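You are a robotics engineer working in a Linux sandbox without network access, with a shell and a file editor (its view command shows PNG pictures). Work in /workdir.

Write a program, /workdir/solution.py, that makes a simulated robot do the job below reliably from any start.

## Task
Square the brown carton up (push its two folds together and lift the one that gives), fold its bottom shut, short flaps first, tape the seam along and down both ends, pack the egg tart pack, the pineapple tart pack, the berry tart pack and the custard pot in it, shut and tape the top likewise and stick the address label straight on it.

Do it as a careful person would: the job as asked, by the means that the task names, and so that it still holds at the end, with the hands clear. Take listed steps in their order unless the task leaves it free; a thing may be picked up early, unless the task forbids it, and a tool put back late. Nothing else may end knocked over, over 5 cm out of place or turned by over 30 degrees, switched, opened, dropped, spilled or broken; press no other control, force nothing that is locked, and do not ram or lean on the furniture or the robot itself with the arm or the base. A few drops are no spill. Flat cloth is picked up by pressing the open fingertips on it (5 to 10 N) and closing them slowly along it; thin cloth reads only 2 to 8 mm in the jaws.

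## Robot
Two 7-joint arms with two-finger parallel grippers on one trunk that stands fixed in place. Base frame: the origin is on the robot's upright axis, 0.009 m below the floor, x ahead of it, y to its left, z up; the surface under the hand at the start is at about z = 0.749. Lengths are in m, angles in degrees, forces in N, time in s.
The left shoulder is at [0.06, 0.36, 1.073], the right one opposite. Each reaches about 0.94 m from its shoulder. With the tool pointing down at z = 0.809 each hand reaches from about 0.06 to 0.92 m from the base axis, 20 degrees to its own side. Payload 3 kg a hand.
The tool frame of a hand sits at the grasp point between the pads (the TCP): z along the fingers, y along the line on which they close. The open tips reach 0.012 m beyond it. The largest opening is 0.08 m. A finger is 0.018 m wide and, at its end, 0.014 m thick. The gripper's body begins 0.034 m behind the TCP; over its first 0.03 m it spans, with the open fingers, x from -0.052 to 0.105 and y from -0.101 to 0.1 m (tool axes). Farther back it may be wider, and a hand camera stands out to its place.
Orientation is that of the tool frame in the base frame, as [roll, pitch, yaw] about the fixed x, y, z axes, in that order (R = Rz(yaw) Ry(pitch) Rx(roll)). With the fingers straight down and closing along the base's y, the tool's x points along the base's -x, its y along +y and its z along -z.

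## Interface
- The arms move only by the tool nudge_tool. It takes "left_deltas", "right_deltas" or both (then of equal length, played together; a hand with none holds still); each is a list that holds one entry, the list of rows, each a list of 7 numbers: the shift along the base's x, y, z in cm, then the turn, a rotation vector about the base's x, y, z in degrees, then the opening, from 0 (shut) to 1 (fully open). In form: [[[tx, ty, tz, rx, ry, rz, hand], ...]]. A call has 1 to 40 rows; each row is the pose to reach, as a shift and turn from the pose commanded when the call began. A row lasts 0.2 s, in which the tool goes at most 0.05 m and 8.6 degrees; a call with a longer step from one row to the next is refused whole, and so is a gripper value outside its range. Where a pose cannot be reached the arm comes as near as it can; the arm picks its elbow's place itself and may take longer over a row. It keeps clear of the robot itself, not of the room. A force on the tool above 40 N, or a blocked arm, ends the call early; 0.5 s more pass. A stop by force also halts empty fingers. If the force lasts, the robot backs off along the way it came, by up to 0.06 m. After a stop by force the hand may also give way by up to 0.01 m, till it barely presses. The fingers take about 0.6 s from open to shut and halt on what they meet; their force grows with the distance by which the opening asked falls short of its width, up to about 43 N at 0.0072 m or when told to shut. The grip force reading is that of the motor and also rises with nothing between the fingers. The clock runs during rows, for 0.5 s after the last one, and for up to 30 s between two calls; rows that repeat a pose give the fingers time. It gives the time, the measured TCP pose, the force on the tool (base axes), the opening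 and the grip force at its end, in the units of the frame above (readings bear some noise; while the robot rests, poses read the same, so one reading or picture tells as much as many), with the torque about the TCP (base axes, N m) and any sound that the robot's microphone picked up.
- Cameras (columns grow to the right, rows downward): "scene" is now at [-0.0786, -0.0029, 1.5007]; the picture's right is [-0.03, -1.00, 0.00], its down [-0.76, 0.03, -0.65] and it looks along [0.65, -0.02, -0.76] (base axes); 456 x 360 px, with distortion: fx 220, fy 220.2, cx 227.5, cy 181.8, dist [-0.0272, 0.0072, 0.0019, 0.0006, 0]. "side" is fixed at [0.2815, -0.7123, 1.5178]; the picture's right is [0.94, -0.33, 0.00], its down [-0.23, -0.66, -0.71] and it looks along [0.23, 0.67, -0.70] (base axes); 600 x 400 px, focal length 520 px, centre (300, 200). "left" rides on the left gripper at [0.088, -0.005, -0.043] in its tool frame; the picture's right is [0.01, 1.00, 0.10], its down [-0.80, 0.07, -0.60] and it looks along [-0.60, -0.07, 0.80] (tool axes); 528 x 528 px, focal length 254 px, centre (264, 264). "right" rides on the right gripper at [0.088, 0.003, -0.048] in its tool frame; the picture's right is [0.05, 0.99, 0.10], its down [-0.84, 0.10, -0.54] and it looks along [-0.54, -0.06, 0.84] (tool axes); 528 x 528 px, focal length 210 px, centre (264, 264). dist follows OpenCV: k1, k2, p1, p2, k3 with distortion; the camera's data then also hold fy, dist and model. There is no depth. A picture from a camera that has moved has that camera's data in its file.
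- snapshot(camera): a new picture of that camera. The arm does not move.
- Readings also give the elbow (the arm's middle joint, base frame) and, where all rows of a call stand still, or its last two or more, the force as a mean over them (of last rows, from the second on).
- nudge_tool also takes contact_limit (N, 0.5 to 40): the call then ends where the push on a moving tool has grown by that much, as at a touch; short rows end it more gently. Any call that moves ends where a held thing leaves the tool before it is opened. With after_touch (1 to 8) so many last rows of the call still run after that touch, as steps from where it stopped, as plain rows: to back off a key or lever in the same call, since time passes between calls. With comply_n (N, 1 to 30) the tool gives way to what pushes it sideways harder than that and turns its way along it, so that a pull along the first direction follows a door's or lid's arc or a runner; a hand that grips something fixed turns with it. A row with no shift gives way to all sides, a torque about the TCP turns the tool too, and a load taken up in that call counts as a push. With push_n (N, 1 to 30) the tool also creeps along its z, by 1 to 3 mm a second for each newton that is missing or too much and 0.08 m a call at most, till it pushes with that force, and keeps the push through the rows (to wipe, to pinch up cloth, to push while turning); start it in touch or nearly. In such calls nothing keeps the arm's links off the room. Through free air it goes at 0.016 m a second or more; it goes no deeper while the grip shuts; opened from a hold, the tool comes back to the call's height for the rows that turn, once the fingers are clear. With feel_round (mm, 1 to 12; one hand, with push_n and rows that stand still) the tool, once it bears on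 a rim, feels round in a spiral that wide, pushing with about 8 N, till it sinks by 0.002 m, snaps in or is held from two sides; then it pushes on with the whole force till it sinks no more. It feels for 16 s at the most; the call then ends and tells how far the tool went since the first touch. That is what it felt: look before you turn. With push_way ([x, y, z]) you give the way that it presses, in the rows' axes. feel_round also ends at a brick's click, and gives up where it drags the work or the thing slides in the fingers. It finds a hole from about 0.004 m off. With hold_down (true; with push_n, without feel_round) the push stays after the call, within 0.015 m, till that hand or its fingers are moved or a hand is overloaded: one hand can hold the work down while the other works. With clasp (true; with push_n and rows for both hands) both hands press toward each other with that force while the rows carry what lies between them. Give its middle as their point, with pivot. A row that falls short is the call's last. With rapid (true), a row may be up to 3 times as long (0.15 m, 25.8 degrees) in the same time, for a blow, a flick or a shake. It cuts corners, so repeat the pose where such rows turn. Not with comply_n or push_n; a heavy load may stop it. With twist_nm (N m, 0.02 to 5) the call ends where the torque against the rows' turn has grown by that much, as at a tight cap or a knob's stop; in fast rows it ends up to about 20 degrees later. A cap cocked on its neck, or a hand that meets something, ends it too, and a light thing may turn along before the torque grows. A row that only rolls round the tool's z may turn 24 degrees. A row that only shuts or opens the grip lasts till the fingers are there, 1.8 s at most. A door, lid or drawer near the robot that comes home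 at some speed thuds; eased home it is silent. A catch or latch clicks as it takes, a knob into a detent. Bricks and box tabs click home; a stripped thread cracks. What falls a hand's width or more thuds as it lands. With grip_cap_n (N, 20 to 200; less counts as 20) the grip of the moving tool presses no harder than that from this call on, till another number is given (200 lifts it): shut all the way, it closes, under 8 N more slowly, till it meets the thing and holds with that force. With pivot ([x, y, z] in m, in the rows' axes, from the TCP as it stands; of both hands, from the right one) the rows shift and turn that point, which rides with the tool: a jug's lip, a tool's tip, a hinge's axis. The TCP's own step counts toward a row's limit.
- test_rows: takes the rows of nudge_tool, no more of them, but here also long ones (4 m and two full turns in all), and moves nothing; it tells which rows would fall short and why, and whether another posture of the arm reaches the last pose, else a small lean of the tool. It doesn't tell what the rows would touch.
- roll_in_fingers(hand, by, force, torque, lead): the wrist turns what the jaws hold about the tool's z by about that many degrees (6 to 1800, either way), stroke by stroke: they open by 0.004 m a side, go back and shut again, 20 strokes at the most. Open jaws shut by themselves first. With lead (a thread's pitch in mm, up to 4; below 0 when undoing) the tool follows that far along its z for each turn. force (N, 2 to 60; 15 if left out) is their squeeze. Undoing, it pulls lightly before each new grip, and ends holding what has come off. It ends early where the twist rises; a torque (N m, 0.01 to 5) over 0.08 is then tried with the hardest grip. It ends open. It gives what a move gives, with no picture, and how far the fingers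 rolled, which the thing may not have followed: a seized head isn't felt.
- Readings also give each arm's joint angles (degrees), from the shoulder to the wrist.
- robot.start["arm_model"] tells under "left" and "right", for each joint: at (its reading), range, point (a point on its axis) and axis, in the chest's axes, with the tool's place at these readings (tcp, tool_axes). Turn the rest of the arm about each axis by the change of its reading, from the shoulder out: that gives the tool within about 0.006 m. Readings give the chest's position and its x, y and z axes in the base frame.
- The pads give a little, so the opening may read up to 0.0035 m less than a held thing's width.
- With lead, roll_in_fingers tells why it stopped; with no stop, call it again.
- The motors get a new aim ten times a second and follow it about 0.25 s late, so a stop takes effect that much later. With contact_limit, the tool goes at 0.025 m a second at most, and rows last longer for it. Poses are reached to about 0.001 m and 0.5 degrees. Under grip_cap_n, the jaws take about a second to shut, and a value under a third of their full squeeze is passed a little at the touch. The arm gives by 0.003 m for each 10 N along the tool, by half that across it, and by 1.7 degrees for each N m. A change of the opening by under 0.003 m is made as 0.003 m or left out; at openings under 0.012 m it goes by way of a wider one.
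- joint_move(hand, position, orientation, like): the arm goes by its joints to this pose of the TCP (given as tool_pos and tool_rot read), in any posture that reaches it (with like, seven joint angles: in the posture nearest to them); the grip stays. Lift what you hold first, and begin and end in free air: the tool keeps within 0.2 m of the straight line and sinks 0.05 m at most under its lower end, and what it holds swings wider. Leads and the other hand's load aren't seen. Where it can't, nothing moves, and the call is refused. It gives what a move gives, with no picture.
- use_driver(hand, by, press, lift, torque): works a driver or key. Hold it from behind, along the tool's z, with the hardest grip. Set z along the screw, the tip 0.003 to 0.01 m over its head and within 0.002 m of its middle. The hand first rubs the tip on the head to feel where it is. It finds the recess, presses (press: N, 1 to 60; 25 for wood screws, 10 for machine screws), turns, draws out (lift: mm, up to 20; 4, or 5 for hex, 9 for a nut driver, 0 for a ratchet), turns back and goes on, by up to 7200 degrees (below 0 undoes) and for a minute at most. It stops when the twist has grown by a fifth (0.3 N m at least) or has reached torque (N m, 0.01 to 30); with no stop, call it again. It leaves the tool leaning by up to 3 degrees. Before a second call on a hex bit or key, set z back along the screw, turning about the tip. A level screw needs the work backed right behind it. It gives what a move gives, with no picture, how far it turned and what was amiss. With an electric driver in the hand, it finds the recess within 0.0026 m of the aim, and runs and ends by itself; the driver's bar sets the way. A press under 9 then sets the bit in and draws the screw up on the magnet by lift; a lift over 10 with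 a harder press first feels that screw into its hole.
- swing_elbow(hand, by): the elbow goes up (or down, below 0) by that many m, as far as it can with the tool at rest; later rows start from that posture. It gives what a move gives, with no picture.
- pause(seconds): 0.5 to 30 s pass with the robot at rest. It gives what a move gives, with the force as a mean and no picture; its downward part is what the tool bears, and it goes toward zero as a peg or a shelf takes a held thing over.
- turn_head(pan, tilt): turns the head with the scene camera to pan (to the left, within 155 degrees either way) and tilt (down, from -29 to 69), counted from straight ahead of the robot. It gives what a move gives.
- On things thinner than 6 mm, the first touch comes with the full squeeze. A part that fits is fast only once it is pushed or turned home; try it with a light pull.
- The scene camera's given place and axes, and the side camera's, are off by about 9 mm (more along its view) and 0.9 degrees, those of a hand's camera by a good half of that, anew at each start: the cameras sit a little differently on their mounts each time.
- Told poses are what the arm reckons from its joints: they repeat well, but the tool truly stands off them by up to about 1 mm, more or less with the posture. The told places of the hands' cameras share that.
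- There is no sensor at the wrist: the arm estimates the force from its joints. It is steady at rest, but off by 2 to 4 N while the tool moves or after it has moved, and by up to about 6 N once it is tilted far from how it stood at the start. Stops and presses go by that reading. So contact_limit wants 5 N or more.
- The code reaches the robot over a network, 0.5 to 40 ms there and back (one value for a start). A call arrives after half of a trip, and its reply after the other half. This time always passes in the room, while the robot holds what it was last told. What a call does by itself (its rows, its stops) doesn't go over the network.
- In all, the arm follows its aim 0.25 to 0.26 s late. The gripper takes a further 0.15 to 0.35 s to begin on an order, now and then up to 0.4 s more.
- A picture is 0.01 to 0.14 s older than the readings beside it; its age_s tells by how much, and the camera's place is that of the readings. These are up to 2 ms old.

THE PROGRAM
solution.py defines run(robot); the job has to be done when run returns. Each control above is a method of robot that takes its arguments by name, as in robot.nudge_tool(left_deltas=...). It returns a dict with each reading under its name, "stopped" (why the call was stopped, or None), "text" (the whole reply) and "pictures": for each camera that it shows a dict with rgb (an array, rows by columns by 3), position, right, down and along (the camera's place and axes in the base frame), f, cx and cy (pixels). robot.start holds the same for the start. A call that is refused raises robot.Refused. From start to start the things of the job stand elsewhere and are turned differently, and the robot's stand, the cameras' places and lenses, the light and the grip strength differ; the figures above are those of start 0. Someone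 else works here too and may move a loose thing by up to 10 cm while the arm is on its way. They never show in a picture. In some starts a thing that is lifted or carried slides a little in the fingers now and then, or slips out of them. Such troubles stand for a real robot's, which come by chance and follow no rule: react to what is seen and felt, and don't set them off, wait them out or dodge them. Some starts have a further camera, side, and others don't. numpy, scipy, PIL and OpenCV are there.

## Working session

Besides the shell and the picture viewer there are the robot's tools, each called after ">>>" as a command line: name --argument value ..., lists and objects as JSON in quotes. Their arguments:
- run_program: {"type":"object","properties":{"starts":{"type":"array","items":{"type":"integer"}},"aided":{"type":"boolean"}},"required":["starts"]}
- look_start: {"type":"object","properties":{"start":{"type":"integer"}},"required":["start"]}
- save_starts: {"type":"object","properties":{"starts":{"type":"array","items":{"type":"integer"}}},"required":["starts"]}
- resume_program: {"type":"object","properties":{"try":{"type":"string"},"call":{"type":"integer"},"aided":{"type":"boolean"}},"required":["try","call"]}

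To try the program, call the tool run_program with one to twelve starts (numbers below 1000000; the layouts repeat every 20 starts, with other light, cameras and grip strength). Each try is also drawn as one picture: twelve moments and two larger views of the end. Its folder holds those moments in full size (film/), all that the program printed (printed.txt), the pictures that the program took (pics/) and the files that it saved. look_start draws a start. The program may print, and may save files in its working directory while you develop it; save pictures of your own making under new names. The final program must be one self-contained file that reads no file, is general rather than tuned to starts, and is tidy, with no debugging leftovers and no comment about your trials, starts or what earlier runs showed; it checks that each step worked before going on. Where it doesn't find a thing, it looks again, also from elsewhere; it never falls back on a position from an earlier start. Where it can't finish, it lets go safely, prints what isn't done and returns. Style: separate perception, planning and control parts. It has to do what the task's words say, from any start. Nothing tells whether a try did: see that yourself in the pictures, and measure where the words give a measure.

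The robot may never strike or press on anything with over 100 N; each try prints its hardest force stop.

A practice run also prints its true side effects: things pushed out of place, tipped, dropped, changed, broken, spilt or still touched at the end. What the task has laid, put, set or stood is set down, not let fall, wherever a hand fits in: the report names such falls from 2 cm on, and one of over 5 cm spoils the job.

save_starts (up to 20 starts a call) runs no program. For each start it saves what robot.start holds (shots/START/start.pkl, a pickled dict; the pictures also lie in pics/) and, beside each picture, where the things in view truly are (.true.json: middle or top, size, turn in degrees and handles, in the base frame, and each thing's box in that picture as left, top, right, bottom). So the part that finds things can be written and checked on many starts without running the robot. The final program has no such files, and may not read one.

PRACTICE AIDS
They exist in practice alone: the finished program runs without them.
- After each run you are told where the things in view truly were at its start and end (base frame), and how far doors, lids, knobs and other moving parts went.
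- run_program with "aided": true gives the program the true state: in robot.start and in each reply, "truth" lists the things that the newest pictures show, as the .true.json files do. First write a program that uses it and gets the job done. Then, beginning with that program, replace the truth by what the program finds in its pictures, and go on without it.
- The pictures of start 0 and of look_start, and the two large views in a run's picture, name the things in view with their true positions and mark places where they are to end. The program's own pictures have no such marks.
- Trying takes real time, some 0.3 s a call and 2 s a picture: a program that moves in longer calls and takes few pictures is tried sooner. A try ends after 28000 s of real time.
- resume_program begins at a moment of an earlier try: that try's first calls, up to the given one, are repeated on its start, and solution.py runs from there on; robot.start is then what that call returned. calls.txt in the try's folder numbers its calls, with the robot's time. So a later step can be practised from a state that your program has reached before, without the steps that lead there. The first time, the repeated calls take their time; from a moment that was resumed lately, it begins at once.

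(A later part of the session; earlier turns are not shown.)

>>> run_program --starts '[0,1,2,3,4,5,6,7,8,9,10,11]' --aided true

```text
start 0: the program ran to its end; ended at 52 s after 43 calls; force stops 0; side effects: none; picture: runs/061_start0/film.png
truly, at the start (base frame, m): brown carton middle [0.434, -0.007, 0.75], turned -62.0 degrees; egg tart pack middle [0.351, 0.189, 0.766], turned -105.0 degrees; brown carton inside top [0.394, -0.027, 0.832], turned -62.0 degrees; pineapple tart pack middle [0.645, 0.089, 0.766], turned -126.0 degrees; berry tart pack middle [0.508, 0.256, 0.766], turned -88.0 degrees; custard pot middle [0.601, 0.258, 0.777], turned -129.0 degrees; address label middle [0.776, -0.291, 0.824], turned -74.0 degrees; brown carton right top flap middle [0.604, -0.143, 0.753], turned to -0.0 degrees (shut 90.0, open 0.0); brown carton back top flap middle [0.589, -0.106, 0.76], turned to 0.0 degrees (shut 90.0, open 0.0); brown carton back wall middle [0.508, -0.148, 0.76], turned to 178.0 degrees (shut 90.0, open 0.0); red tape gun middle [0.548, -0.327, 0.778], turned -4.0 degrees; label feeder middle [0.801, -0.284, 0.786], turned -74.0 degrees; brown carton back bottom flap middle [0.427, -0.191, 0.76], turned to 0.0 degrees (shut 90.0, open 0.0); carton leaflet middle [0.85, 0.057, 0.881], turned -89.0 degrees; brown carton left top flap middle [0.493, 0.069, 0.757], turned to 0.0 degrees (shut 90.0, open 0.0); folded white t-shirt middle [0.449, 0.48, 0.798], turned -86.0 degrees
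truly, at the end (base frame, m): egg tart pack middle [0.351, 0.189, 0.766], turned -105.0 degrees; brown carton inside top [0.394, -0.027, 0.832], turned -62.0 degrees; pineapple tart pack middle [0.645, 0.089, 0.766], turned -126.0 degrees; berry tart pack middle [0.508, 0.256, 0.766], turned -88.0 degrees; custard pot middle [0.601, 0.258, 0.777], turned -129.0 degrees; address label middle [0.776, -0.291, 0.824], turned -74.0 degrees; folded white t-shirt middle [0.449, 0.48, 0.798], turned -86.0 degrees; folded white t-shirt middle [0.459, 0.489, 0.777], turned -85.0 degrees; folded white t-shirt middle [0.456, 0.479, 0.758], turned -87.0 degrees
truly, parts that move: brown carton right top flap turns from 90 (shut) to 0 (open) degrees: -0 at the start, -0 to -0 on the way, -0 at the end; brown carton back top flap turns from 90 (shut) to 0 (open) degrees: 0 at the start, 0 to 0 on the way, 0 at the end; brown carton back wall turns from 90 (shut) to 0 (open) degrees: 178 at the start, 178 to 178 on the way, 178 at the end; brown carton back bottom flap turns from 90 (shut) to 0 (open) degrees: 0 at the start, 0 to 0 on the way, 0 at the end; brown carton left top flap turns from 90 (shut) to 0 (open) degrees: 0 at the start, 0 to 0 on the way, 0 at the end; brown carton front top flap turns from 90 (shut) to 0 (open) degrees: 0 at the start, 0 to 0 on the way, 0 at the end; brown carton left wall turns from 90 (shut) to 0 (open) degrees: 2 at the start, 2 to 2 on the way, 2 at the end; brown carton left bottom flap turns from 90 (shut) to 0 (open) degrees: 0 at the start, 0 to 0 on the way, 0 at the end

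start 1: the program ran to its end; ended at 53 s after 43 calls; force stops 0; side effects: none; picture: runs/061_start1/film.png
truly, at the start (base frame, m): brown carton middle [0.565, -0.039, 0.744], turned -87.0 degrees; egg tart pack middle [0.348, 0.138, 0.76], turned -85.0 degrees; brown carton inside top [0.521, -0.042, 0.826], turned -87.0 degrees; pineapple tart pack middle [0.554, 0.201, 0.76], turned -95.0 degrees; berry tart pack middle [0.47, 0.199, 0.76], turned -107.0 degrees; custard pot middle [0.655, 0.175, 0.77], turned -89.0 degrees; address label middle [0.781, -0.382, 0.818], turned -98.0 degrees; brown carton back wall middle [0.574, -0.199, 0.754], turned to 178.0 degrees (shut 90.0, open 0.0); brown carton back bottom flap middle [0.483, -0.204, 0.754], turned to 0.0 degrees (shut 90.0, open 0.0); brown carton back top flap middle [0.666, -0.194, 0.754], turned to 0.0 degrees (shut 90.0, open 0.0); red tape gun middle [0.533, -0.397, 0.772], turned 12.0 degrees; brown carton front bottom flap middle [0.474, -0.045, 0.744], turned to 0.0 degrees (shut 90.0, open 0.0); brown carton left wall middle [0.563, 0.001, 0.751], turned to 2.0 degrees (shut 90.0, open 0.0); brown carton left bottom flap middle [0.475, -0.004, 0.751], turned to 0.0 degrees (shut 90.0, open 0.0); brown carton front top flap middle [0.656, -0.034, 0.744], turned to 0.0 degrees (shut 90.0, open 0.0); folded white t-shirt middle [0.521, 0.426, 0.792], turned -92.0 degrees
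truly, at the end (base frame, m): egg tart pack middle [0.348, 0.138, 0.76], turned -85.0 degrees; brown carton inside top [0.521, -0.042, 0.826], turned -87.0 degrees; pineapple tart pack middle [0.554, 0.201, 0.76], turned -95.0 degrees; berry tart pack middle [0.47, 0.199, 0.76], turned -107.0 degrees; custard pot middle [0.655, 0.175, 0.77], turned -89.0 degrees; address label middle [0.781, -0.382, 0.818], turned -98.0 degrees; folded white t-shirt middle [0.521, 0.426, 0.792], turned -92.0 degrees; folded white t-shirt middle [0.532, 0.434, 0.771], turned -91.0 degrees
truly, parts that move: brown carton back wall turns from 90 (shut) to 0 (open) degrees: 178 at the start, 178 to 178 on the way, 178 at the end; brown carton back bottom flap turns from 90 (shut) to 0 (open) degrees: 0 at the start, 0 to 0 on the way, 0 at the end; brown carton back top flap turns from 90 (shut) to 0 (open) degrees: 0 at the start, 0 to 0 on the way, 0 at the end; brown carton front bottom flap turns from 90 (shut) to 0 (open) degrees: 0 at the start, 0 to 0 on the way, 0 at the end; brown carton left wall turns from 90 (shut) to 0 (open) degrees: 2 at the start, 2 to 2 on the way, 2 at the end; brown carton left bottom flap turns from 90 (shut) to 0 (open) degrees: 0 at the start, 0 to 0 on the way, 0 at the end; brown carton front top flap turns from 90 (shut) to 0 (open) degrees: 0 at the start, 0 to 0 on the way, 0 at the end; brown carton left top flap turns from 90 (shut) to 0 (open) degrees: 0 at the start, 0 to 0 on the way, 0 at the end

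start 2: the program ran to its end; ended at 51 s after 43 calls; force stops 0; side effects: none; picture: runs/061_start2/film.png
truly, at the start (base frame, m): brown carton middle [0.407, -0.009, 0.741], turned -87.0 degrees; egg tart pack middle [0.458, 0.231, 0.757], turned -73.0 degrees; brown carton inside top [0.363, -0.011, 0.823], turned -87.0 degrees; pineapple tart pack middle [0.633, 0.213, 0.757], turned -71.0 degrees; berry tart pack middle [0.359, 0.208, 0.757], turned 90.0 degrees; custard pot middle [0.668, 0.089, 0.77], turned 62.0 degrees; address label middle [0.732, -0.376, 0.814], turned -89.0 degrees; red tape gun middle [0.522, -0.369, 0.768], turned 53.0 degrees; brown carton back top flap middle [0.506, -0.164, 0.751], turned to 0.0 degrees (shut 90.0, open 0.0); label feeder middle [0.758, -0.375, 0.777], turned -89.0 degrees; folded white t-shirt middle [0.52, 0.458, 0.788], turned -94.0 degrees; folded white t-shirt middle [0.531, 0.465, 0.768], turned -93.0 degrees; brown carton back wall middle [0.415, -0.169, 0.751], turned to 178.0 degrees (shut 90.0, open 0.0); folded white t-shirt middle [0.527, 0.456, 0.748], turned -95.0 degrees; white t-shirt middle [0.848, 0.424, 0.785], its own corners (two of the hem, then the upper outer ends) [[0.943, 0.375, 0.741], [0.913, 0.395, 0.741], [0.947, 0.457, 0.77], [0.945, 0.443, 0.743]], the middle of its top edge [0.791, 0.45, 0.818], 12% lying open; brown carton left top flap middle [0.493, 0.035, 0.748], turned to 0.0 degrees (shut 90.0, open 0.0)
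truly, at the end (base frame, m): brown carton middle [0.407, -0.009, 0.741], turned -87.0 degrees; egg tart pack middle [0.458, 0.231, 0.757], turned -73.0 degrees; brown carton inside top [0.363, -0.011, 0.823], turned -87.0 degrees; pineapple tart pack middle [0.633, 0.213, 0.757], turned -71.0 degrees; berry tart pack middle [0.359, 0.208, 0.757], turned 90.0 degrees; custard pot middle [0.668, 0.089, 0.77], turned 62.0 degrees; address label middle [0.732, -0.376, 0.814], turned -89.0 degrees; folded white t-shirt middle [0.52, 0.458, 0.788], turned -94.0 degrees
truly, parts that move: brown carton back top flap turns from 90 (shut) to 0 (open) degrees: 0 at the start, 0 to 0 on the way, 0 at the end; brown carton back wall turns from 90 (shut) to 0 (open) degrees: 178 at the start, 178 to 178 on the way, 178 at the end; brown carton left top flap turns from 90 (shut) to 0 (open) degrees: 0 at the start, 0 to 0 on the way, 0 at the end; brown carton front top flap turns from 90 (shut) to 0 (open) degrees: 0 at the start, 0 to 0 on the way, 0 at the end; brown carton back bottom flap turns from 90 (shut) to 0 (open) degrees: 0 at the start, 0 to 0 on the way, 0 at the end; brown carton left wall turns from 90 (shut) to 0 (open) degrees: 2 at the start, 2 to 2 on the way, 2 at the end; brown carton left bottom flap turns from 90 (shut) to 0 (open) degrees: 0 at the start, 0 to 0 on the way, 0 at the end; brown carton front bottom flap turns from 90 (shut) to 0 (open) degrees: 0 at the start, 0 to 0 on the way, 0 at the end

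start 3: the program ran to its end; ended at 51 s after 43 calls; force stops 0; side effects: none; picture: runs/061_start3/film.png
truly, at the start (base frame, m): brown carton middle [0.554, -0.062, 0.74], turned -131.0 degrees; egg tart pack middle [0.592, 0.18, 0.754], turned -102.0 degrees; brown carton inside top [0.521, -0.033, 0.822], turned -131.0 degrees; pineapple tart pack middle [0.514, 0.212, 0.754], turned -107.0 degrees; berry tart pack middle [0.407, 0.103, 0.754], turned -74.0 degrees; custard pot middle [0.684, 0.147, 0.765], turned 175.0 degrees; address label middle [0.806, -0.39, 0.814], turned -107.0 degrees; brown carton back wall middle [0.449, -0.182, 0.75], turned to 178.0 degrees (shut 90.0, open 0.0); brown carton back top flap middle [0.518, -0.243, 0.75], turned to 0.0 degrees (shut 90.0, open 0.0); brown carton right wall middle [0.422, -0.213, 0.743], turned to 2.0 degrees (shut 90.0, open 0.0); brown carton right top flap middle [0.488, -0.27, 0.743], turned to -0.0 degrees (shut 90.0, open 0.0); brown carton back bottom flap middle [0.38, -0.122, 0.75], turned to 0.0 degrees (shut 90.0, open 0.0); brown carton front top flap middle [0.623, -0.122, 0.74], turned to 0.0 degrees (shut 90.0, open 0.0); brown carton right bottom flap middle [0.357, -0.155, 0.743], turned to -0.0 degrees (shut 90.0, open 0.0); brown carton left wall middle [0.581, -0.032, 0.747], turned to 2.0 degrees (shut 90.0, open 0.0); brown carton left top flap middle [0.646, -0.089, 0.747], turned to 0.0 degrees (shut 90.0, open 0.0)
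truly, at the end (base frame, m): egg tart pack middle [0.592, 0.18, 0.754], turned -102.0 degrees; brown carton inside top [0.521, -0.033, 0.822], turned -131.0 degrees; pineapple tart pack middle [0.514, 0.212, 0.754], turned -107.0 degrees; berry tart pack middle [0.407, 0.103, 0.754], turned -74.0 degrees; custard pot middle [0.684, 0.147, 0.765], turned 175.0 degrees; address label middle [0.806, -0.39, 0.814], turned -107.0 degrees
truly, parts that move: brown carton back wall turns from 90 (shut) to 0 (open) degrees: 178 at the start, 178 to 178 on the way, 178 at the end; brown carton back top flap turns from 90 (shut) to 0 (open) degrees: 0 at the start, 0 to 0 on the way, 0 at the end; brown carton right wall turns from 90 (shut) to 0 (open) degrees: 2 at the start, 2 to 2 on the way, 2 at the end; brown carton right top flap turns from 90 (shut) to 0 (open) degrees: -0 at the start, -0 to -0 on the way, -0 at the end; brown carton back bottom flap turns from 90 (shut) to 0 (open) degrees: 0 at the start, 0 to 0 on the way, 0 at the end; brown carton front top flap turns from 90 (shut) to 0 (open) degrees: 0 at the start, 0 to 0 on the way, 0 at the end; brown carton right bottom flap turns from 90 (shut) to 0 (open) degrees: -0 at the start, -0 to -0 on the way, -0 at the end; brown carton left wall turns from 90 (shut) to 0 (open) degrees: 2 at the start, 2 to 2 on the way, 2 at the end

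start 4: the program ran to its end; ended at 52 s after 43 calls; force stops 0; side effects: none; picture: runs/061_start4/film.png
truly, at the start (base frame, m): brown carton middle [0.45, 0.073, 0.744], turned -92.0 degrees; egg tart pack middle [0.281, 0.254, 0.759], turned 102.0 degrees; brown carton inside top [0.405, 0.074, 0.825], turned -92.0 degrees; pineapple tart pack middle [0.394, 0.292, 0.759], turned 51.0 degrees; berry tart pack middle [0.653, 0.063, 0.759], turned -141.0 degrees; custard pot middle [0.586, 0.25, 0.77], turned -138.0 degrees; address label middle [0.822, -0.248, 0.817], turned -107.0 degrees; brown carton back wall middle [0.445, -0.087, 0.753], turned to 178.0 degrees (shut 90.0, open 0.0); brown carton back top flap middle [0.536, -0.09, 0.753], turned to 0.0 degrees (shut 90.0, open 0.0); brown carton right wall middle [0.443, -0.127, 0.746], turned to 2.0 degrees (shut 90.0, open 0.0); brown carton back bottom flap middle [0.353, -0.084, 0.753], turned to 0.0 degrees (shut 90.0, open 0.0); brown carton right bottom flap middle [0.356, -0.124, 0.746], turned to -0.0 degrees (shut 90.0, open 0.0); brown carton front top flap middle [0.541, 0.07, 0.744], turned to 0.0 degrees (shut 90.0, open 0.0); brown carton left top flap middle [0.539, 0.11, 0.75], turned to 0.0 degrees (shut 90.0, open 0.0); brown carton left wall middle [0.451, 0.113, 0.75], turned to 2.0 degrees (shut 90.0, open 0.0); folded white t-shirt middle [0.446, 0.533, 0.791], turned -87.0 degrees
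truly, at the end (base frame, m): egg tart pack middle [0.281, 0.254, 0.759], turned 102.0 degrees; brown carton inside top [0.405, 0.074, 0.825], turned -92.0 degrees; pineapple tart pack middle [0.394, 0.292, 0.759], turned 51.0 degrees; berry tart pack middle [0.653, 0.063, 0.759], turned -141.0 degrees; custard pot middle [0.586, 0.25, 0.77], turned -138.0 degrees; address label middle [0.822, -0.248, 0.817], turned -107.0 degrees; folded white t-shirt middle [0.446, 0.533, 0.791], turned -87.0 degrees
truly, parts that move: brown carton back wall turns from 90 (shut) to 0 (open) degrees: 178 at the start, 178 to 178 on the way, 178 at the end; brown carton back top flap turns from 90 (shut) to 0 (open) degrees: 0 at the start, 0 to 0 on the way, 0 at the end; brown carton right wall turns from 90 (shut) to 0 (open) degrees: 2 at the start, 2 to 2 on the way, 2 at the end; brown carton back bottom flap turns from 90 (shut) to 0 (open) degrees: 0 at the start, 0 to 0 on the way, 0 at the end; brown carton right bottom flap turns from 90 (shut) to 0 (open) degrees: -0 at the start, -0 to -0 on the way, -0 at the end; brown carton front top flap turns from 90 (shut) to 0 (open) degrees: 0 at the start, 0 to 0 on the way, 0 at the end; brown carton left top flap turns from 90 (shut) to 0 (open) degrees: 0 at the start, 0 to 0 on the way, 0 at the end; brown carton left wall turns from 90 (shut) to 0 (open) degrees: 2 at the start, 2 to 2 on the way, 2 at the end

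start 5: the program ran to its end; ended at 52 s after 43 calls; force stops 0; side effects: none; picture: runs/061_start5/film.png
truly, at the start (base frame, m): brown carton middle [0.459, 0.139, 0.751], turned -86.0 degrees; egg tart pack middle [0.433, 0.339, 0.767], turned 92.0 degrees; brown carton inside top [0.414, 0.136, 0.832], turned -86.0 degrees; pineapple tart pack middle [0.327, 0.371, 0.767], turned 104.0 degrees; berry tart pack middle [0.519, 0.355, 0.767], turned -72.0 degrees; custard pot middle [0.637, 0.301, 0.777], turned 56.0 degrees; address label middle [0.76, -0.189, 0.824], turned -86.0 degrees; folded white t-shirt middle [0.452, 0.61, 0.798], turned -86.0 degrees; brown carton back bottom flap middle [0.38, -0.027, 0.76], turned to 0.0 degrees (shut 90.0, open 0.0); brown carton back wall middle [0.471, -0.02, 0.76], turned to 178.0 degrees (shut 90.0, open 0.0); folded white t-shirt middle [0.462, 0.619, 0.778], turned -84.0 degrees; folded white t-shirt middle [0.459, 0.609, 0.758], turned -87.0 degrees; brown carton back top flap middle [0.562, -0.013, 0.76], turned to 0.0 degrees (shut 90.0, open 0.0); red tape gun middle [0.505, -0.241, 0.778], turned 34.0 degrees; brown carton front bottom flap middle [0.368, 0.132, 0.751], turned to 0.0 degrees (shut 90.0, open 0.0); brown carton left bottom flap middle [0.369, 0.173, 0.757], turned to 0.0 degrees (shut 90.0, open 0.0)
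truly, at the end (base frame, m): egg tart pack middle [0.433, 0.339, 0.767], turned 92.0 degrees; brown carton inside top [0.414, 0.136, 0.832], turned -86.0 degrees; pineapple tart pack middle [0.327, 0.371, 0.767], turned 104.0 degrees; berry tart pack middle [0.519, 0.355, 0.767], turned -72.0 degrees; custard pot middle [0.637, 0.301, 0.777], turned 56.0 degrees; address label middle [0.76, -0.189, 0.824], turned -86.0 degrees
truly, parts that move: brown carton back bottom flap turns from 90 (shut) to 0 (open) degrees: 0 at the start, 0 to 0 on the way, 0 at the end; brown carton back wall turns from 90 (shut) to 0 (open) degrees: 178 at the start, 178 to 178 on the way, 178 at the end; brown carton back top flap turns from 90 (shut) to 0 (open) degrees: 0 at the start, 0 to 0 on the way, 0 at the end; brown carton front bottom flap turns from 90 (shut) to 0 (open) degrees: 0 at the start, 0 to 0 on the way, 0 at the end; brown carton left bottom flap turns from 90 (shut) to 0 (open) degrees: 0 at the start, 0 to 0 on the way, 0 at the end; brown carton left wall turns from 90 (shut) to 0 (open) degrees: 2 at the start, 2 to 2 on the way, 2 at the end; brown carton front top flap turns from 90 (shut) to 0 (open) degrees: 0 at the start, 0 to 0 on the way, 0 at the end; brown carton left top flap turns from 90 (shut) to 0 (open) degrees: 0 at the start, 0 to 0 on the way, 0 at the end

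start 6: the program ran to its end; ended at 50 s after 43 calls; force stops 0; side effects: none; picture: runs/061_start6/film.png
truly, at the start (base frame, m): brown carton middle [0.459, -0.077, 0.751], turned -81.0 degrees; egg tart pack middle [0.381, 0.102, 0.767], turned 178.0 degrees; brown carton inside top [0.415, -0.084, 0.833], turned -81.0 degrees; pineapple tart pack middle [0.533, 0.136, 0.767], turned 78.0 degrees; berry tart pack middle [0.622, 0.098, 0.767], turned -91.0 degrees; custard pot middle [0.664, -0.103, 0.779], turned -11.0 degrees; address label middle [0.79, -0.439, 0.824], turned -112.0 degrees; red tape gun middle [0.445, -0.439, 0.778], turned -3.0 degrees; folded white t-shirt middle [0.526, 0.395, 0.798], turned -95.0 degrees; brown carton back wall middle [0.485, -0.235, 0.76], turned to 178.0 degrees (shut 90.0, open 0.0); brown carton right top flap middle [0.578, -0.26, 0.754], turned to -0.0 degrees (shut 90.0, open 0.0); brown carton back top flap middle [0.575, -0.22, 0.76], turned to 0.0 degrees (shut 90.0, open 0.0); folded white t-shirt middle [0.538, 0.402, 0.778], turned -94.0 degrees; brown carton right bottom flap middle [0.405, -0.288, 0.754], turned to -0.0 degrees (shut 90.0, open 0.0); brown carton back bottom flap middle [0.395, -0.249, 0.76], turned to 0.0 degrees (shut 90.0, open 0.0); folded white t-shirt middle [0.533, 0.393, 0.758], turned -96.0 degrees
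truly, at the end (base frame, m): egg tart pack middle [0.381, 0.102, 0.767], turned 178.0 degrees; brown carton inside top [0.415, -0.084, 0.833], turned -81.0 degrees; pineapple tart pack middle [0.533, 0.136, 0.767], turned 78.0 degrees; berry tart pack middle [0.622, 0.098, 0.767], turned -91.0 degrees; custard pot middle [0.664, -0.103, 0.779], turned -11.0 degrees; address label middle [0.79, -0.439, 0.824], turned -112.0 degrees; folded white t-shirt middle [0.526, 0.395, 0.798], turned -95.0 degrees; red tape gun middle [0.445, -0.439, 0.778], turned -3.0 degrees; folded white t-shirt middle [0.538, 0.402, 0.778], turned -94.0 degrees
truly, parts that move: brown carton back wall turns from 90 (shut) to 0 (open) degrees: 178 at the start, 178 to 178 on the way, 178 at the end; brown carton right top flap turns from 90 (shut) to 0 (open) degrees: -0 at the start, -0 to -0 on the way, -0 at the end; brown carton back top flap turns from 90 (shut) to 0 (open) degrees: 0 at the start, 0 to 0 on the way, 0 at the end; brown carton right bottom flap turns from 90 (shut) to 0 (open) degrees: -0 at the start, -0 to -0 on the way, -0 at the end; brown carton back bottom flap turns from 90 (shut) to 0 (open) degrees: 0 at the start, 0 to 0 on the way, 0 at the end; brown carton front top flap turns from 90 (shut) to 0 (open) degrees: 0 at the start, 0 to 0 on the way, 0 at the end; brown carton left top flap turns from 90 (shut) to 0 (open) degrees: 0 at the start, 0 to 0 on the way, 0 at the end; brown carton left wall turns from 90 (shut) to 0 (open) degrees: 2 at the start, 2 to 2 on the way, 2 at the end

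start 7: the program ran to its end; ended at 52 s after 43 calls; force stops 0; side effects: none; picture: runs/061_start7/film.png
truly, at the start (base frame, m): brown carton middle [0.545, -0.084, 0.748], turned -93.0 degrees; egg tart pack middle [0.749, 0.047, 0.763], turned 93.0 degrees; brown carton inside top [0.5, -0.082, 0.83], turned -93.0 degrees; pineapple tart pack middle [0.452, 0.104, 0.763], turned -102.0 degrees; berry tart pack middle [0.573, 0.135, 0.763], turned 97.0 degrees; custard pot middle [0.815, -0.152, 0.776], turned -75.0 degrees; address label middle [0.814, -0.477, 0.821], turned -81.0 degrees; brown carton left top flap middle [0.634, -0.048, 0.755], turned to 0.0 degrees (shut 90.0, open 0.0); brown carton left wall middle [0.547, -0.044, 0.755], turned to 2.0 degrees (shut 90.0, open 0.0); brown carton back wall middle [0.538, -0.243, 0.757], turned to 178.0 degrees (shut 90.0, open 0.0); brown carton back bottom flap middle [0.447, -0.239, 0.757], turned to 0.0 degrees (shut 90.0, open 0.0); brown carton front top flap middle [0.636, -0.088, 0.748], turned to 0.0 degrees (shut 90.0, open 0.0); folded white t-shirt middle [0.62, 0.379, 0.795], turned -94.0 degrees; brown carton left bottom flap middle [0.459, -0.04, 0.755], turned to 0.0 degrees (shut 90.0, open 0.0); brown carton back top flap middle [0.629, -0.248, 0.757], turned to 0.0 degrees (shut 90.0, open 0.0); folded white t-shirt middle [0.631, 0.386, 0.775], turned -93.0 degrees
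truly, at the end (base frame, m): egg tart pack middle [0.749, 0.047, 0.763], turned 93.0 degrees; brown carton inside top [0.5, -0.082, 0.83], turned -93.0 degrees; pineapple tart pack middle [0.452, 0.104, 0.763], turned -102.0 degrees; berry tart pack middle [0.573, 0.135, 0.763], turned 97.0 degrees; custard pot middle [0.815, -0.152, 0.776], turned -75.0 degrees; address label middle [0.814, -0.477, 0.821], turned -81.0 degrees
truly, parts that move: brown carton left top flap turns from 90 (shut) to 0 (open) degrees: 0 at the start, 0 to 0 on the way, 0 at the end; brown carton left wall turns from 90 (shut) to 0 (open) degrees: 2 at the start, 2 to 2 on the way, 2 at the end; brown carton back wall turns from 90 (shut) to 0 (open) degrees: 178 at the start, 178 to 178 on the way, 178 at the end; brown carton back bottom flap turns from 90 (shut) to 0 (open) degrees: 0 at the start, 0 to 0 on the way, 0 at the end; brown carton front top flap turns from 90 (shut) to 0 (open) degrees: 0 at the start, 0 to 0 on the way, 0 at the end; brown carton left bottom flap turns from 90 (shut) to 0 (open) degrees: 0 at the start, 0 to 0 on the way, 0 at the end; brown carton back top flap turns from 90 (shut) to 0 (open) degrees: 0 at the start, 0 to 0 on the way, 0 at the end; brown carton front bottom flap turns from 90 (shut) to 0 (open) degrees: 0 at the start, 0 to 0 on the way, 0 at the end

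start 8: the program ran to its end; ended at 51 s after 43 calls; force stops 0; side effects: none; picture: runs/061_start8/film.png
truly, at the start (base frame, m): egg tart pack middle [0.617, 0.232, 0.753], turned -75.0 degrees; brown carton inside top [0.501, 0.018, 0.818], turned -125.0 degrees; pineapple tart pack middle [0.512, 0.262, 0.753], turned -104.0 degrees; berry tart pack middle [0.413, 0.259, 0.753], turned -75.0 degrees; custard pot middle [0.754, 0.169, 0.765], turned -38.0 degrees; address label middle [0.806, -0.339, 0.81], turned -61.0 degrees; red tape gun middle [0.568, -0.302, 0.764], turned 23.0 degrees; brown carton back top flap middle [0.52, -0.191, 0.746], turned to 0.0 degrees (shut 90.0, open 0.0); brown carton left bottom flap middle [0.489, 0.075, 0.743], turned to 0.0 degrees (shut 90.0, open 0.0); brown carton back wall middle [0.445, -0.138, 0.746], turned to 178.0 degrees (shut 90.0, open 0.0); brown carton front top flap middle [0.612, -0.06, 0.737], turned to 0.0 degrees (shut 90.0, open 0.0); brown carton front bottom flap middle [0.463, 0.045, 0.737], turned to 0.0 degrees (shut 90.0, open 0.0); brown carton left top flap middle [0.632, -0.025, 0.743], turned to 0.0 degrees (shut 90.0, open 0.0); brown carton left wall middle [0.56, 0.025, 0.743], turned to 2.0 degrees (shut 90.0, open 0.0); label feeder middle [0.828, -0.327, 0.772], turned -61.0 degrees; brown carton back bottom flap middle [0.37, -0.086, 0.746], turned to 0.0 degrees (shut 90.0, open 0.0)
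truly, at the end (base frame, m): egg tart pack middle [0.617, 0.232, 0.753], turned -75.0 degrees; brown carton inside top [0.501, 0.018, 0.818], turned -125.0 degrees; pineapple tart pack middle [0.512, 0.262, 0.753], turned -104.0 degrees; berry tart pack middle [0.413, 0.259, 0.753], turned -75.0 degrees; custard pot middle [0.754, 0.169, 0.765], turned -38.0 degrees; address label middle [0.806, -0.339, 0.81], turned -61.0 degrees
truly, parts that move: brown carton back top flap turns from 90 (shut) to 0 (open) degrees: 0 at the start, 0 to 0 on the way, 0 at the end; brown carton left bottom flap turns from 90 (shut) to 0 (open) degrees: 0 at the start, 0 to 0 on the way, 0 at the end; brown carton back wall turns from 90 (shut) to 0 (open) degrees: 178 at the start, 178 to 178 on the way, 178 at the end; brown carton front top flap turns from 90 (shut) to 0 (open) degrees: 0 at the start, 0 to 0 on the way, 0 at the end; brown carton front bottom flap turns from 90 (shut) to 0 (open) degrees: 0 at the start, 0 to 0 on the way, 0 at the end; brown carton left top flap turns from 90 (shut) to 0 (open) degrees: 0 at the start, 0 to 0 on the way, 0 at the end; brown carton left wall turns from 90 (shut) to 0 (open) degrees: 2 at the start, 2 to 2 on the way, 2 at the end; brown carton back bottom flap turns from 90 (shut) to 0 (open) degrees: 0 at the start, 0 to 0 on the way, 0 at the end

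start 9: the program ran to its end; ended at 54 s after 43 calls; force stops 0; side effects: none; picture: runs/061_start9/film.png
truly, at the start (base frame, m): brown carton middle [0.422, -0.074, 0.749], turned -83.0 degrees; egg tart pack middle [0.626, 0.064, 0.763], turned -83.0 degrees; brown carton inside top [0.377, -0.079, 0.831], turned -83.0 degrees; pineapple tart pack middle [0.369, 0.165, 0.763], turned 77.0 degrees; berry tart pack middle [0.499, 0.199, 0.763], turned -161.0 degrees; custard pot middle [0.621, -0.053, 0.777], turned 154.0 degrees; address label middle [0.792, -0.381, 0.822], turned -122.0 degrees; folded white t-shirt middle [0.461, 0.409, 0.796], turned -89.0 degrees; folded white t-shirt middle [0.472, 0.417, 0.776], turned -88.0 degrees; white t-shirt middle [0.791, 0.402, 0.793], its own corners (two of the hem, then the upper outer ends) [[0.89, 0.361, 0.749], [0.858, 0.379, 0.749], [0.887, 0.443, 0.778], [0.886, 0.429, 0.751]], the middle of its top edge [0.732, 0.423, 0.826], 12% lying open; folded white t-shirt middle [0.468, 0.407, 0.756], turned -91.0 degrees; red tape gun middle [0.479, -0.43, 0.776], turned 1.0 degrees; brown carton back top flap middle [0.531, -0.222, 0.758], turned to 0.0 degrees (shut 90.0, open 0.0); brown carton right wall middle [0.444, -0.273, 0.752], turned to 2.0 degrees (shut 90.0, open 0.0); brown carton back wall middle [0.44, -0.233, 0.758], turned to 178.0 degrees (shut 90.0, open 0.0); brown carton right bottom flap middle [0.357, -0.283, 0.752], turned to -0.0 degrees (shut 90.0, open 0.0)
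truly, at the end (base frame, m): egg tart pack middle [0.626, 0.064, 0.763], turned -83.0 degrees; brown carton inside top [0.377, -0.079, 0.831], turned -83.0 degrees; pineapple tart pack middle [0.369, 0.165, 0.763], turned 77.0 degrees; berry tart pack middle [0.499, 0.199, 0.763], turned -161.0 degrees; custard pot middle [0.621, -0.053, 0.777], turned 154.0 degrees; address label middle [0.792, -0.381, 0.822], turned -122.0 degrees; folded white t-shirt middle [0.461, 0.409, 0.796], turned -89.0 degrees; folded white t-shirt middle [0.472, 0.417, 0.776], turned -88.0 degrees; red tape gun middle [0.479, -0.43, 0.776], turned 1.0 degrees; folded white t-shirt middle [0.468, 0.407, 0.756], turned -91.0 degrees
truly, parts that move: brown carton back top flap turns from 90 (shut) to 0 (open) degrees: 0 at the start, 0 to 0 on the way, 0 at the end; brown carton right wall turns from 90 (shut) to 0 (open) degrees: 2 at the start, 2 to 2 on the way, 2 at the end; brown carton back wall turns from 90 (shut) to 0 (open) degrees: 178 at the start, 178 to 178 on the way, 178 at the end; brown carton right bottom flap turns from 90 (shut) to 0 (open) degrees: -0 at the start, -0 to -0 on the way, -0 at the end; brown carton back bottom flap turns from 90 (shut) to 0 (open) degrees: 0 at the start, 0 to 0 on the way, 0 at the end; brown carton front top flap turns from 90 (shut) to 0 (open) degrees: 0 at the start, 0 to 0 on the way, 0 at the end; brown carton left top flap turns from 90 (shut) to 0 (open) degrees: 0 at the start, 0 to 0 on the way, 0 at the end; brown carton left wall turns from 90 (shut) to 0 (open) degrees: 2 at the start, 2 to 2 on the way, 2 at the end

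start 10: the program ran to its end; ended at 52 s after 43 calls; force stops 0; side effects: none; picture: runs/061_start10/film.png
truly, at the start (base frame, m): brown carton middle [0.531, -0.017, 0.748], turned -105.0 degrees; egg tart pack middle [0.666, 0.257, 0.762], turned 154.0 degrees; brown carton inside top [0.488, -0.006, 0.83], turned -105.0 degrees; pineapple tart pack middle [0.426, 0.195, 0.762], turned -87.0 degrees; berry tart pack middle [0.527, 0.19, 0.762], turned -81.0 degrees; custard pot middle [0.723, 0.111, 0.774], turned -118.0 degrees; address label middle [0.895, -0.305, 0.821], turned -103.0 degrees; brown carton left bottom flap middle [0.457, 0.044, 0.755], turned to 0.0 degrees (shut 90.0, open 0.0); brown carton left wall middle [0.541, 0.022, 0.755], turned to 2.0 degrees (shut 90.0, open 0.0); brown carton back wall middle [0.491, -0.172, 0.757], turned to 178.0 degrees (shut 90.0, open 0.0); brown carton right wall middle [0.481, -0.211, 0.751], turned to 2.0 degrees (shut 90.0, open 0.0); brown carton back top flap middle [0.579, -0.195, 0.757], turned to 0.0 degrees (shut 90.0, open 0.0); brown carton back bottom flap middle [0.403, -0.149, 0.757], turned to 0.0 degrees (shut 90.0, open 0.0); brown carton right top flap middle [0.565, -0.233, 0.751], turned to -0.0 degrees (shut 90.0, open 0.0); brown carton front bottom flap middle [0.443, 0.006, 0.748], turned to 0.0 degrees (shut 90.0, open 0.0); brown carton right bottom flap middle [0.396, -0.188, 0.751], turned to -0.0 degrees (shut 90.0, open 0.0)
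truly, at the end (base frame, m): egg tart pack middle [0.666, 0.257, 0.762], turned 154.0 degrees; brown carton inside top [0.488, -0.006, 0.83], turned -105.0 degrees; pineapple tart pack middle [0.426, 0.195, 0.762], turned -87.0 degrees; berry tart pack middle [0.527, 0.19, 0.762], turned -81.0 degrees; custard pot middle [0.723, 0.111, 0.774], turned -118.0 degrees; address label middle [0.895, -0.305, 0.821], turned -103.0 degrees; folded white t-shirt middle [0.538, 0.473, 0.795], turned -86.0 degrees; folded white t-shirt middle [0.548, 0.481, 0.775], turned -85.0 degrees
truly, parts that move: brown carton left bottom flap turns from 90 (shut) to 0 (open) degrees: 0 at the start, 0 to 0 on the way, 0 at the end; brown carton left wall turns from 90 (shut) to 0 (open) degrees: 2 at the start, 2 to 2 on the way, 2 at the end; brown carton back wall turns from 90 (shut) to 0 (open) degrees: 178 at the start, 178 to 178 on the way, 178 at the end; brown carton right wall turns from 90 (shut) to 0 (open) degrees: 2 at the start, 2 to 2 on the way, 2 at the end; brown carton back top flap turns from 90 (shut) to 0 (open) degrees: 0 at the start, 0 to 0 on the way, 0 at the end; brown carton back bottom flap turns from 90 (shut) to 0 (open) degrees: 0 at the start, 0 to 0 on the way, 0 at the end; brown carton right top flap turns from 90 (shut) to 0 (open) degrees: -0 at the start, -0 to -0 on the way, -0 at the end; brown carton front bottom flap turns from 90 (shut) to 0 (open) degrees: 0 at the start, 0 to 0 on the way, 0 at the end

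start 11: the program ran to its end; ended at 52 s after 43 calls; force stops 0; side effects: none; picture: runs/061_start11/film.png
truly, at the start (base frame, m): brown carton middle [0.618, 0.074, 0.734], turned -96.0 degrees; egg tart pack middle [0.453, 0.247, 0.75], turned 69.0 degrees; brown carton inside top [0.574, 0.078, 0.816], turned -96.0 degrees; pineapple tart pack middle [0.698, 0.271, 0.75], turned -73.0 degrees; berry tart pack middle [0.545, 0.286, 0.75], turned -76.0 degrees; custard pot middle [0.785, 0.016, 0.76], turned 150.0 degrees; address label middle [0.846, -0.253, 0.808], turned -120.0 degrees; red tape gun middle [0.608, -0.268, 0.762], turned -10.0 degrees; brown carton right wall middle [0.599, -0.125, 0.737], turned to 2.0 degrees (shut 90.0, open 0.0); brown carton back wall middle [0.603, -0.085, 0.744], turned to 178.0 degrees (shut 90.0, open 0.0); brown carton right bottom flap middle [0.512, -0.117, 0.737], turned to -0.0 degrees (shut 90.0, open 0.0); brown carton back bottom flap middle [0.512, -0.076, 0.744], turned to 0.0 degrees (shut 90.0, open 0.0); brown carton back top flap middle [0.693, -0.094, 0.744], turned to 0.0 degrees (shut 90.0, open 0.0); brown carton left bottom flap middle [0.535, 0.122, 0.741], turned to 0.0 degrees (shut 90.0, open 0.0); folded white t-shirt middle [0.605, 0.547, 0.782], turned -89.0 degrees; folded white t-shirt middle [0.616, 0.555, 0.761], turned -88.0 degrees
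truly, at the end (base frame, m): egg tart pack middle [0.453, 0.247, 0.75], turned 69.0 degrees; brown carton inside top [0.574, 0.078, 0.816], turned -96.0 degrees; pineapple tart pack middle [0.698, 0.271, 0.75], turned -73.0 degrees; berry tart pack middle [0.545, 0.286, 0.75], turned -76.0 degrees; custard pot middle [0.785, 0.016, 0.76], turned 150.0 degrees; address label middle [0.846, -0.253, 0.808], turned -120.0 degrees
truly, parts that move: brown carton right wall turns from 90 (shut) to 0 (open) degrees: 2 at the start, 2 to 2 on the way, 2 at the end; brown carton back wall turns from 90 (shut) to 0 (open) degrees: 178 at the start, 178 to 178 on the way, 178 at the end; brown carton right bottom flap turns from 90 (shut) to 0 (open) degrees: -0 at the start, -0 to -0 on the way, -0 at the end; brown carton back bottom flap turns from 90 (shut) to 0 (open) degrees: 0 at the start, 0 to 0 on the way, 0 at the end; brown carton back top flap turns from 90 (shut) to 0 (open) degrees: 0 at the start, 0 to 0 on the way, 0 at the end; brown carton left bottom flap turns from 90 (shut) to 0 (open) degrees: 0 at the start, 0 to 0 on the way, 0 at the end; brown carton front bottom flap turns from 90 (shut) to 0 (open) degrees: 0 at the start, 0 to 0 on the way, 0 at the end; brown carton front top flap turns from 90 (shut) to 0 (open) degrees: 0 at the start, 0 to 0 on the way, 0 at the end
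```

```bash
cd /workdir; for s in 0 1 2 3 4 5 6 7 8 9 10 11; do echo -n "$s"; grep -v "^== 0" runs/061_start$s/log.txt | tr '\n' ' '; echo; done
```

```text
0 h 0.7485 (0.7480) work [ 0.5234 -0.0733] egg 0.4,0.2,-0.2 pin -0.2,0.3,0.5 ber 0.5,-0.5,0.0 cus 0.5,-0.4,0.0 tap -0.1,0.2,0.0 add 0.2,-0.3,0.1 fla -0.2,-0.7,-0.7 == end @43 t52 (131s) 
1 h 0.7431 (0.7420) work [ 0.5234 -0.0733] egg 0.2,1.0,0.3 pin 0.4,0.1,-0.4 ber 0.4,0.3,0.1 cus 0.2,0.8,0.0 tap 0.1,-0.2,0.1 add 0.4,-0.4,-0.0 fla 0.2,0.2,0.6 == end @43 t54 (123s) 
2 h 0.7400 (0.7390) work [ 0.5594 -0.0558] egg 0.6,0.2,-0.1 pin 1.0,-0.3,0.5 ber -0.8,-0.3,-0.4 cus 0.5,-0.3,0.0 tap 0.4,-0.2,-0.7 add 0.0,0.2,-0.1 fla 0.5,0.9,-0.3 == end @43 t51 (105s) 
3 h 0.7383 (0.7380) work [ 0.566  -0.0692] egg 0.4,-0.5,-0.4 pin 0.1,-0.2,0.5 ber -0.5,-0.9,0.3 cus 0.7,0.0,-0.0 tap -0.7,-0.3,-0.4 add 0.1,-0.1,0.3 fla 2.0,-1.0,-0.0 == end @43 t51 (76s) 
4 h 0.7427 (0.7420) work [ 0.512  -0.0955] egg -0.4,-0.7,-0.1 pin 0.3,-0.7,0.2 ber 0.2,-0.1,0.1 cus -0.3,-0.4,0.0 tap -1.2,-0.6,-0.6 add -0.2,-1.3,0.2 fla 0.2,-0.6,0.5 == end @43 t52 (91s) 
5 h 0.7488 (0.7490) work [ 0.5055 -0.0821] egg -0.1,0.9,0.6 pin -0.4,1.1,0.6 ber 0.5,-1.3,-0.4 cus -1.4,0.7,0.0 tap -0.5,0.4,-0.4 add -1.5,0.1,0.4 fla 0.3,-1.2,0.6 == end @43 t52 (91s) 
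6 h 0.7511 (0.7490) work [ 0.5414 -0.0645] egg -1.1,0.1,-0.1 pin -0.8,-0.7,0.1 ber 1.0,1.8,-0.5 cus 0.4,0.2,-0.0 tap -0.4,0.5,-0.5 add -0.9,-0.1,-0.4 fla 0.5,0.0,0.9 == end @43 t50 (91s) 
7 h 0.7456 (0.7460) work [ 0.5594 -0.0558] egg -0.1,-0.4,0.5 pin 0.2,0.2,-0.2 ber -0.3,-0.3,-0.3 cus -0.8,0.6,0.0 tap 1.0,2.1,-0.5 add 1.3,2.2,-0.7 fla -0.3,0.8,0.7 == end @43 t52 (124s) 
8 h 0.7356 (0.7350) work [ 0.5055 -0.0821] egg 0.2,0.7,-0.6 pin 0.4,0.5,0.2 ber -0.0,0.6,0.1 cus -0.1,0.3,-0.0 tap -0.1,0.1,-0.2 add -0.3,-0.1,0.0 fla 0.6,-0.4,-0.1 == end @43 t51 (132s) 
9 h 0.7464 (0.7470) work [ 0.5055 -0.0821] egg -0.2,0.8,-0.2 pin -0.0,1.3,0.1 ber 0.3,-0.2,-0.3 cus 0.0,0.4,0.0 tap 0.4,-1.3,-0.2 add 1.0,0.2,-0.4 fla 0.1,-1.0,-0.3 == end @43 t54 (93s) 
10 h 0.7454 (0.7460) work [ 0.548 -0.078] egg 0.1,0.8,-0.2 pin 0.1,-0.2,-0.4 ber -0.0,-0.1,0.0 cus 0.4,-0.2,-0.0 tap -1.0,-0.2,-0.4 add -1.5,-0.1,0.4 fla 2.0,0.0,0.4 == end @43 t52 (89s) 
11 h 0.7334 (0.7320) work [ 0.53   -0.0868] egg -0.1,-0.4,-0.2 pin 0.8,0.4,0.1 ber 0.4,-0.1,-0.3 cus 0.5,-0.1,-0.0 tap -0.9,-0.0,-0.5 add -0.1,-0.3,-0.0 fla -0.1,0.5,0.6 == end @43 t52 (97s) 
```

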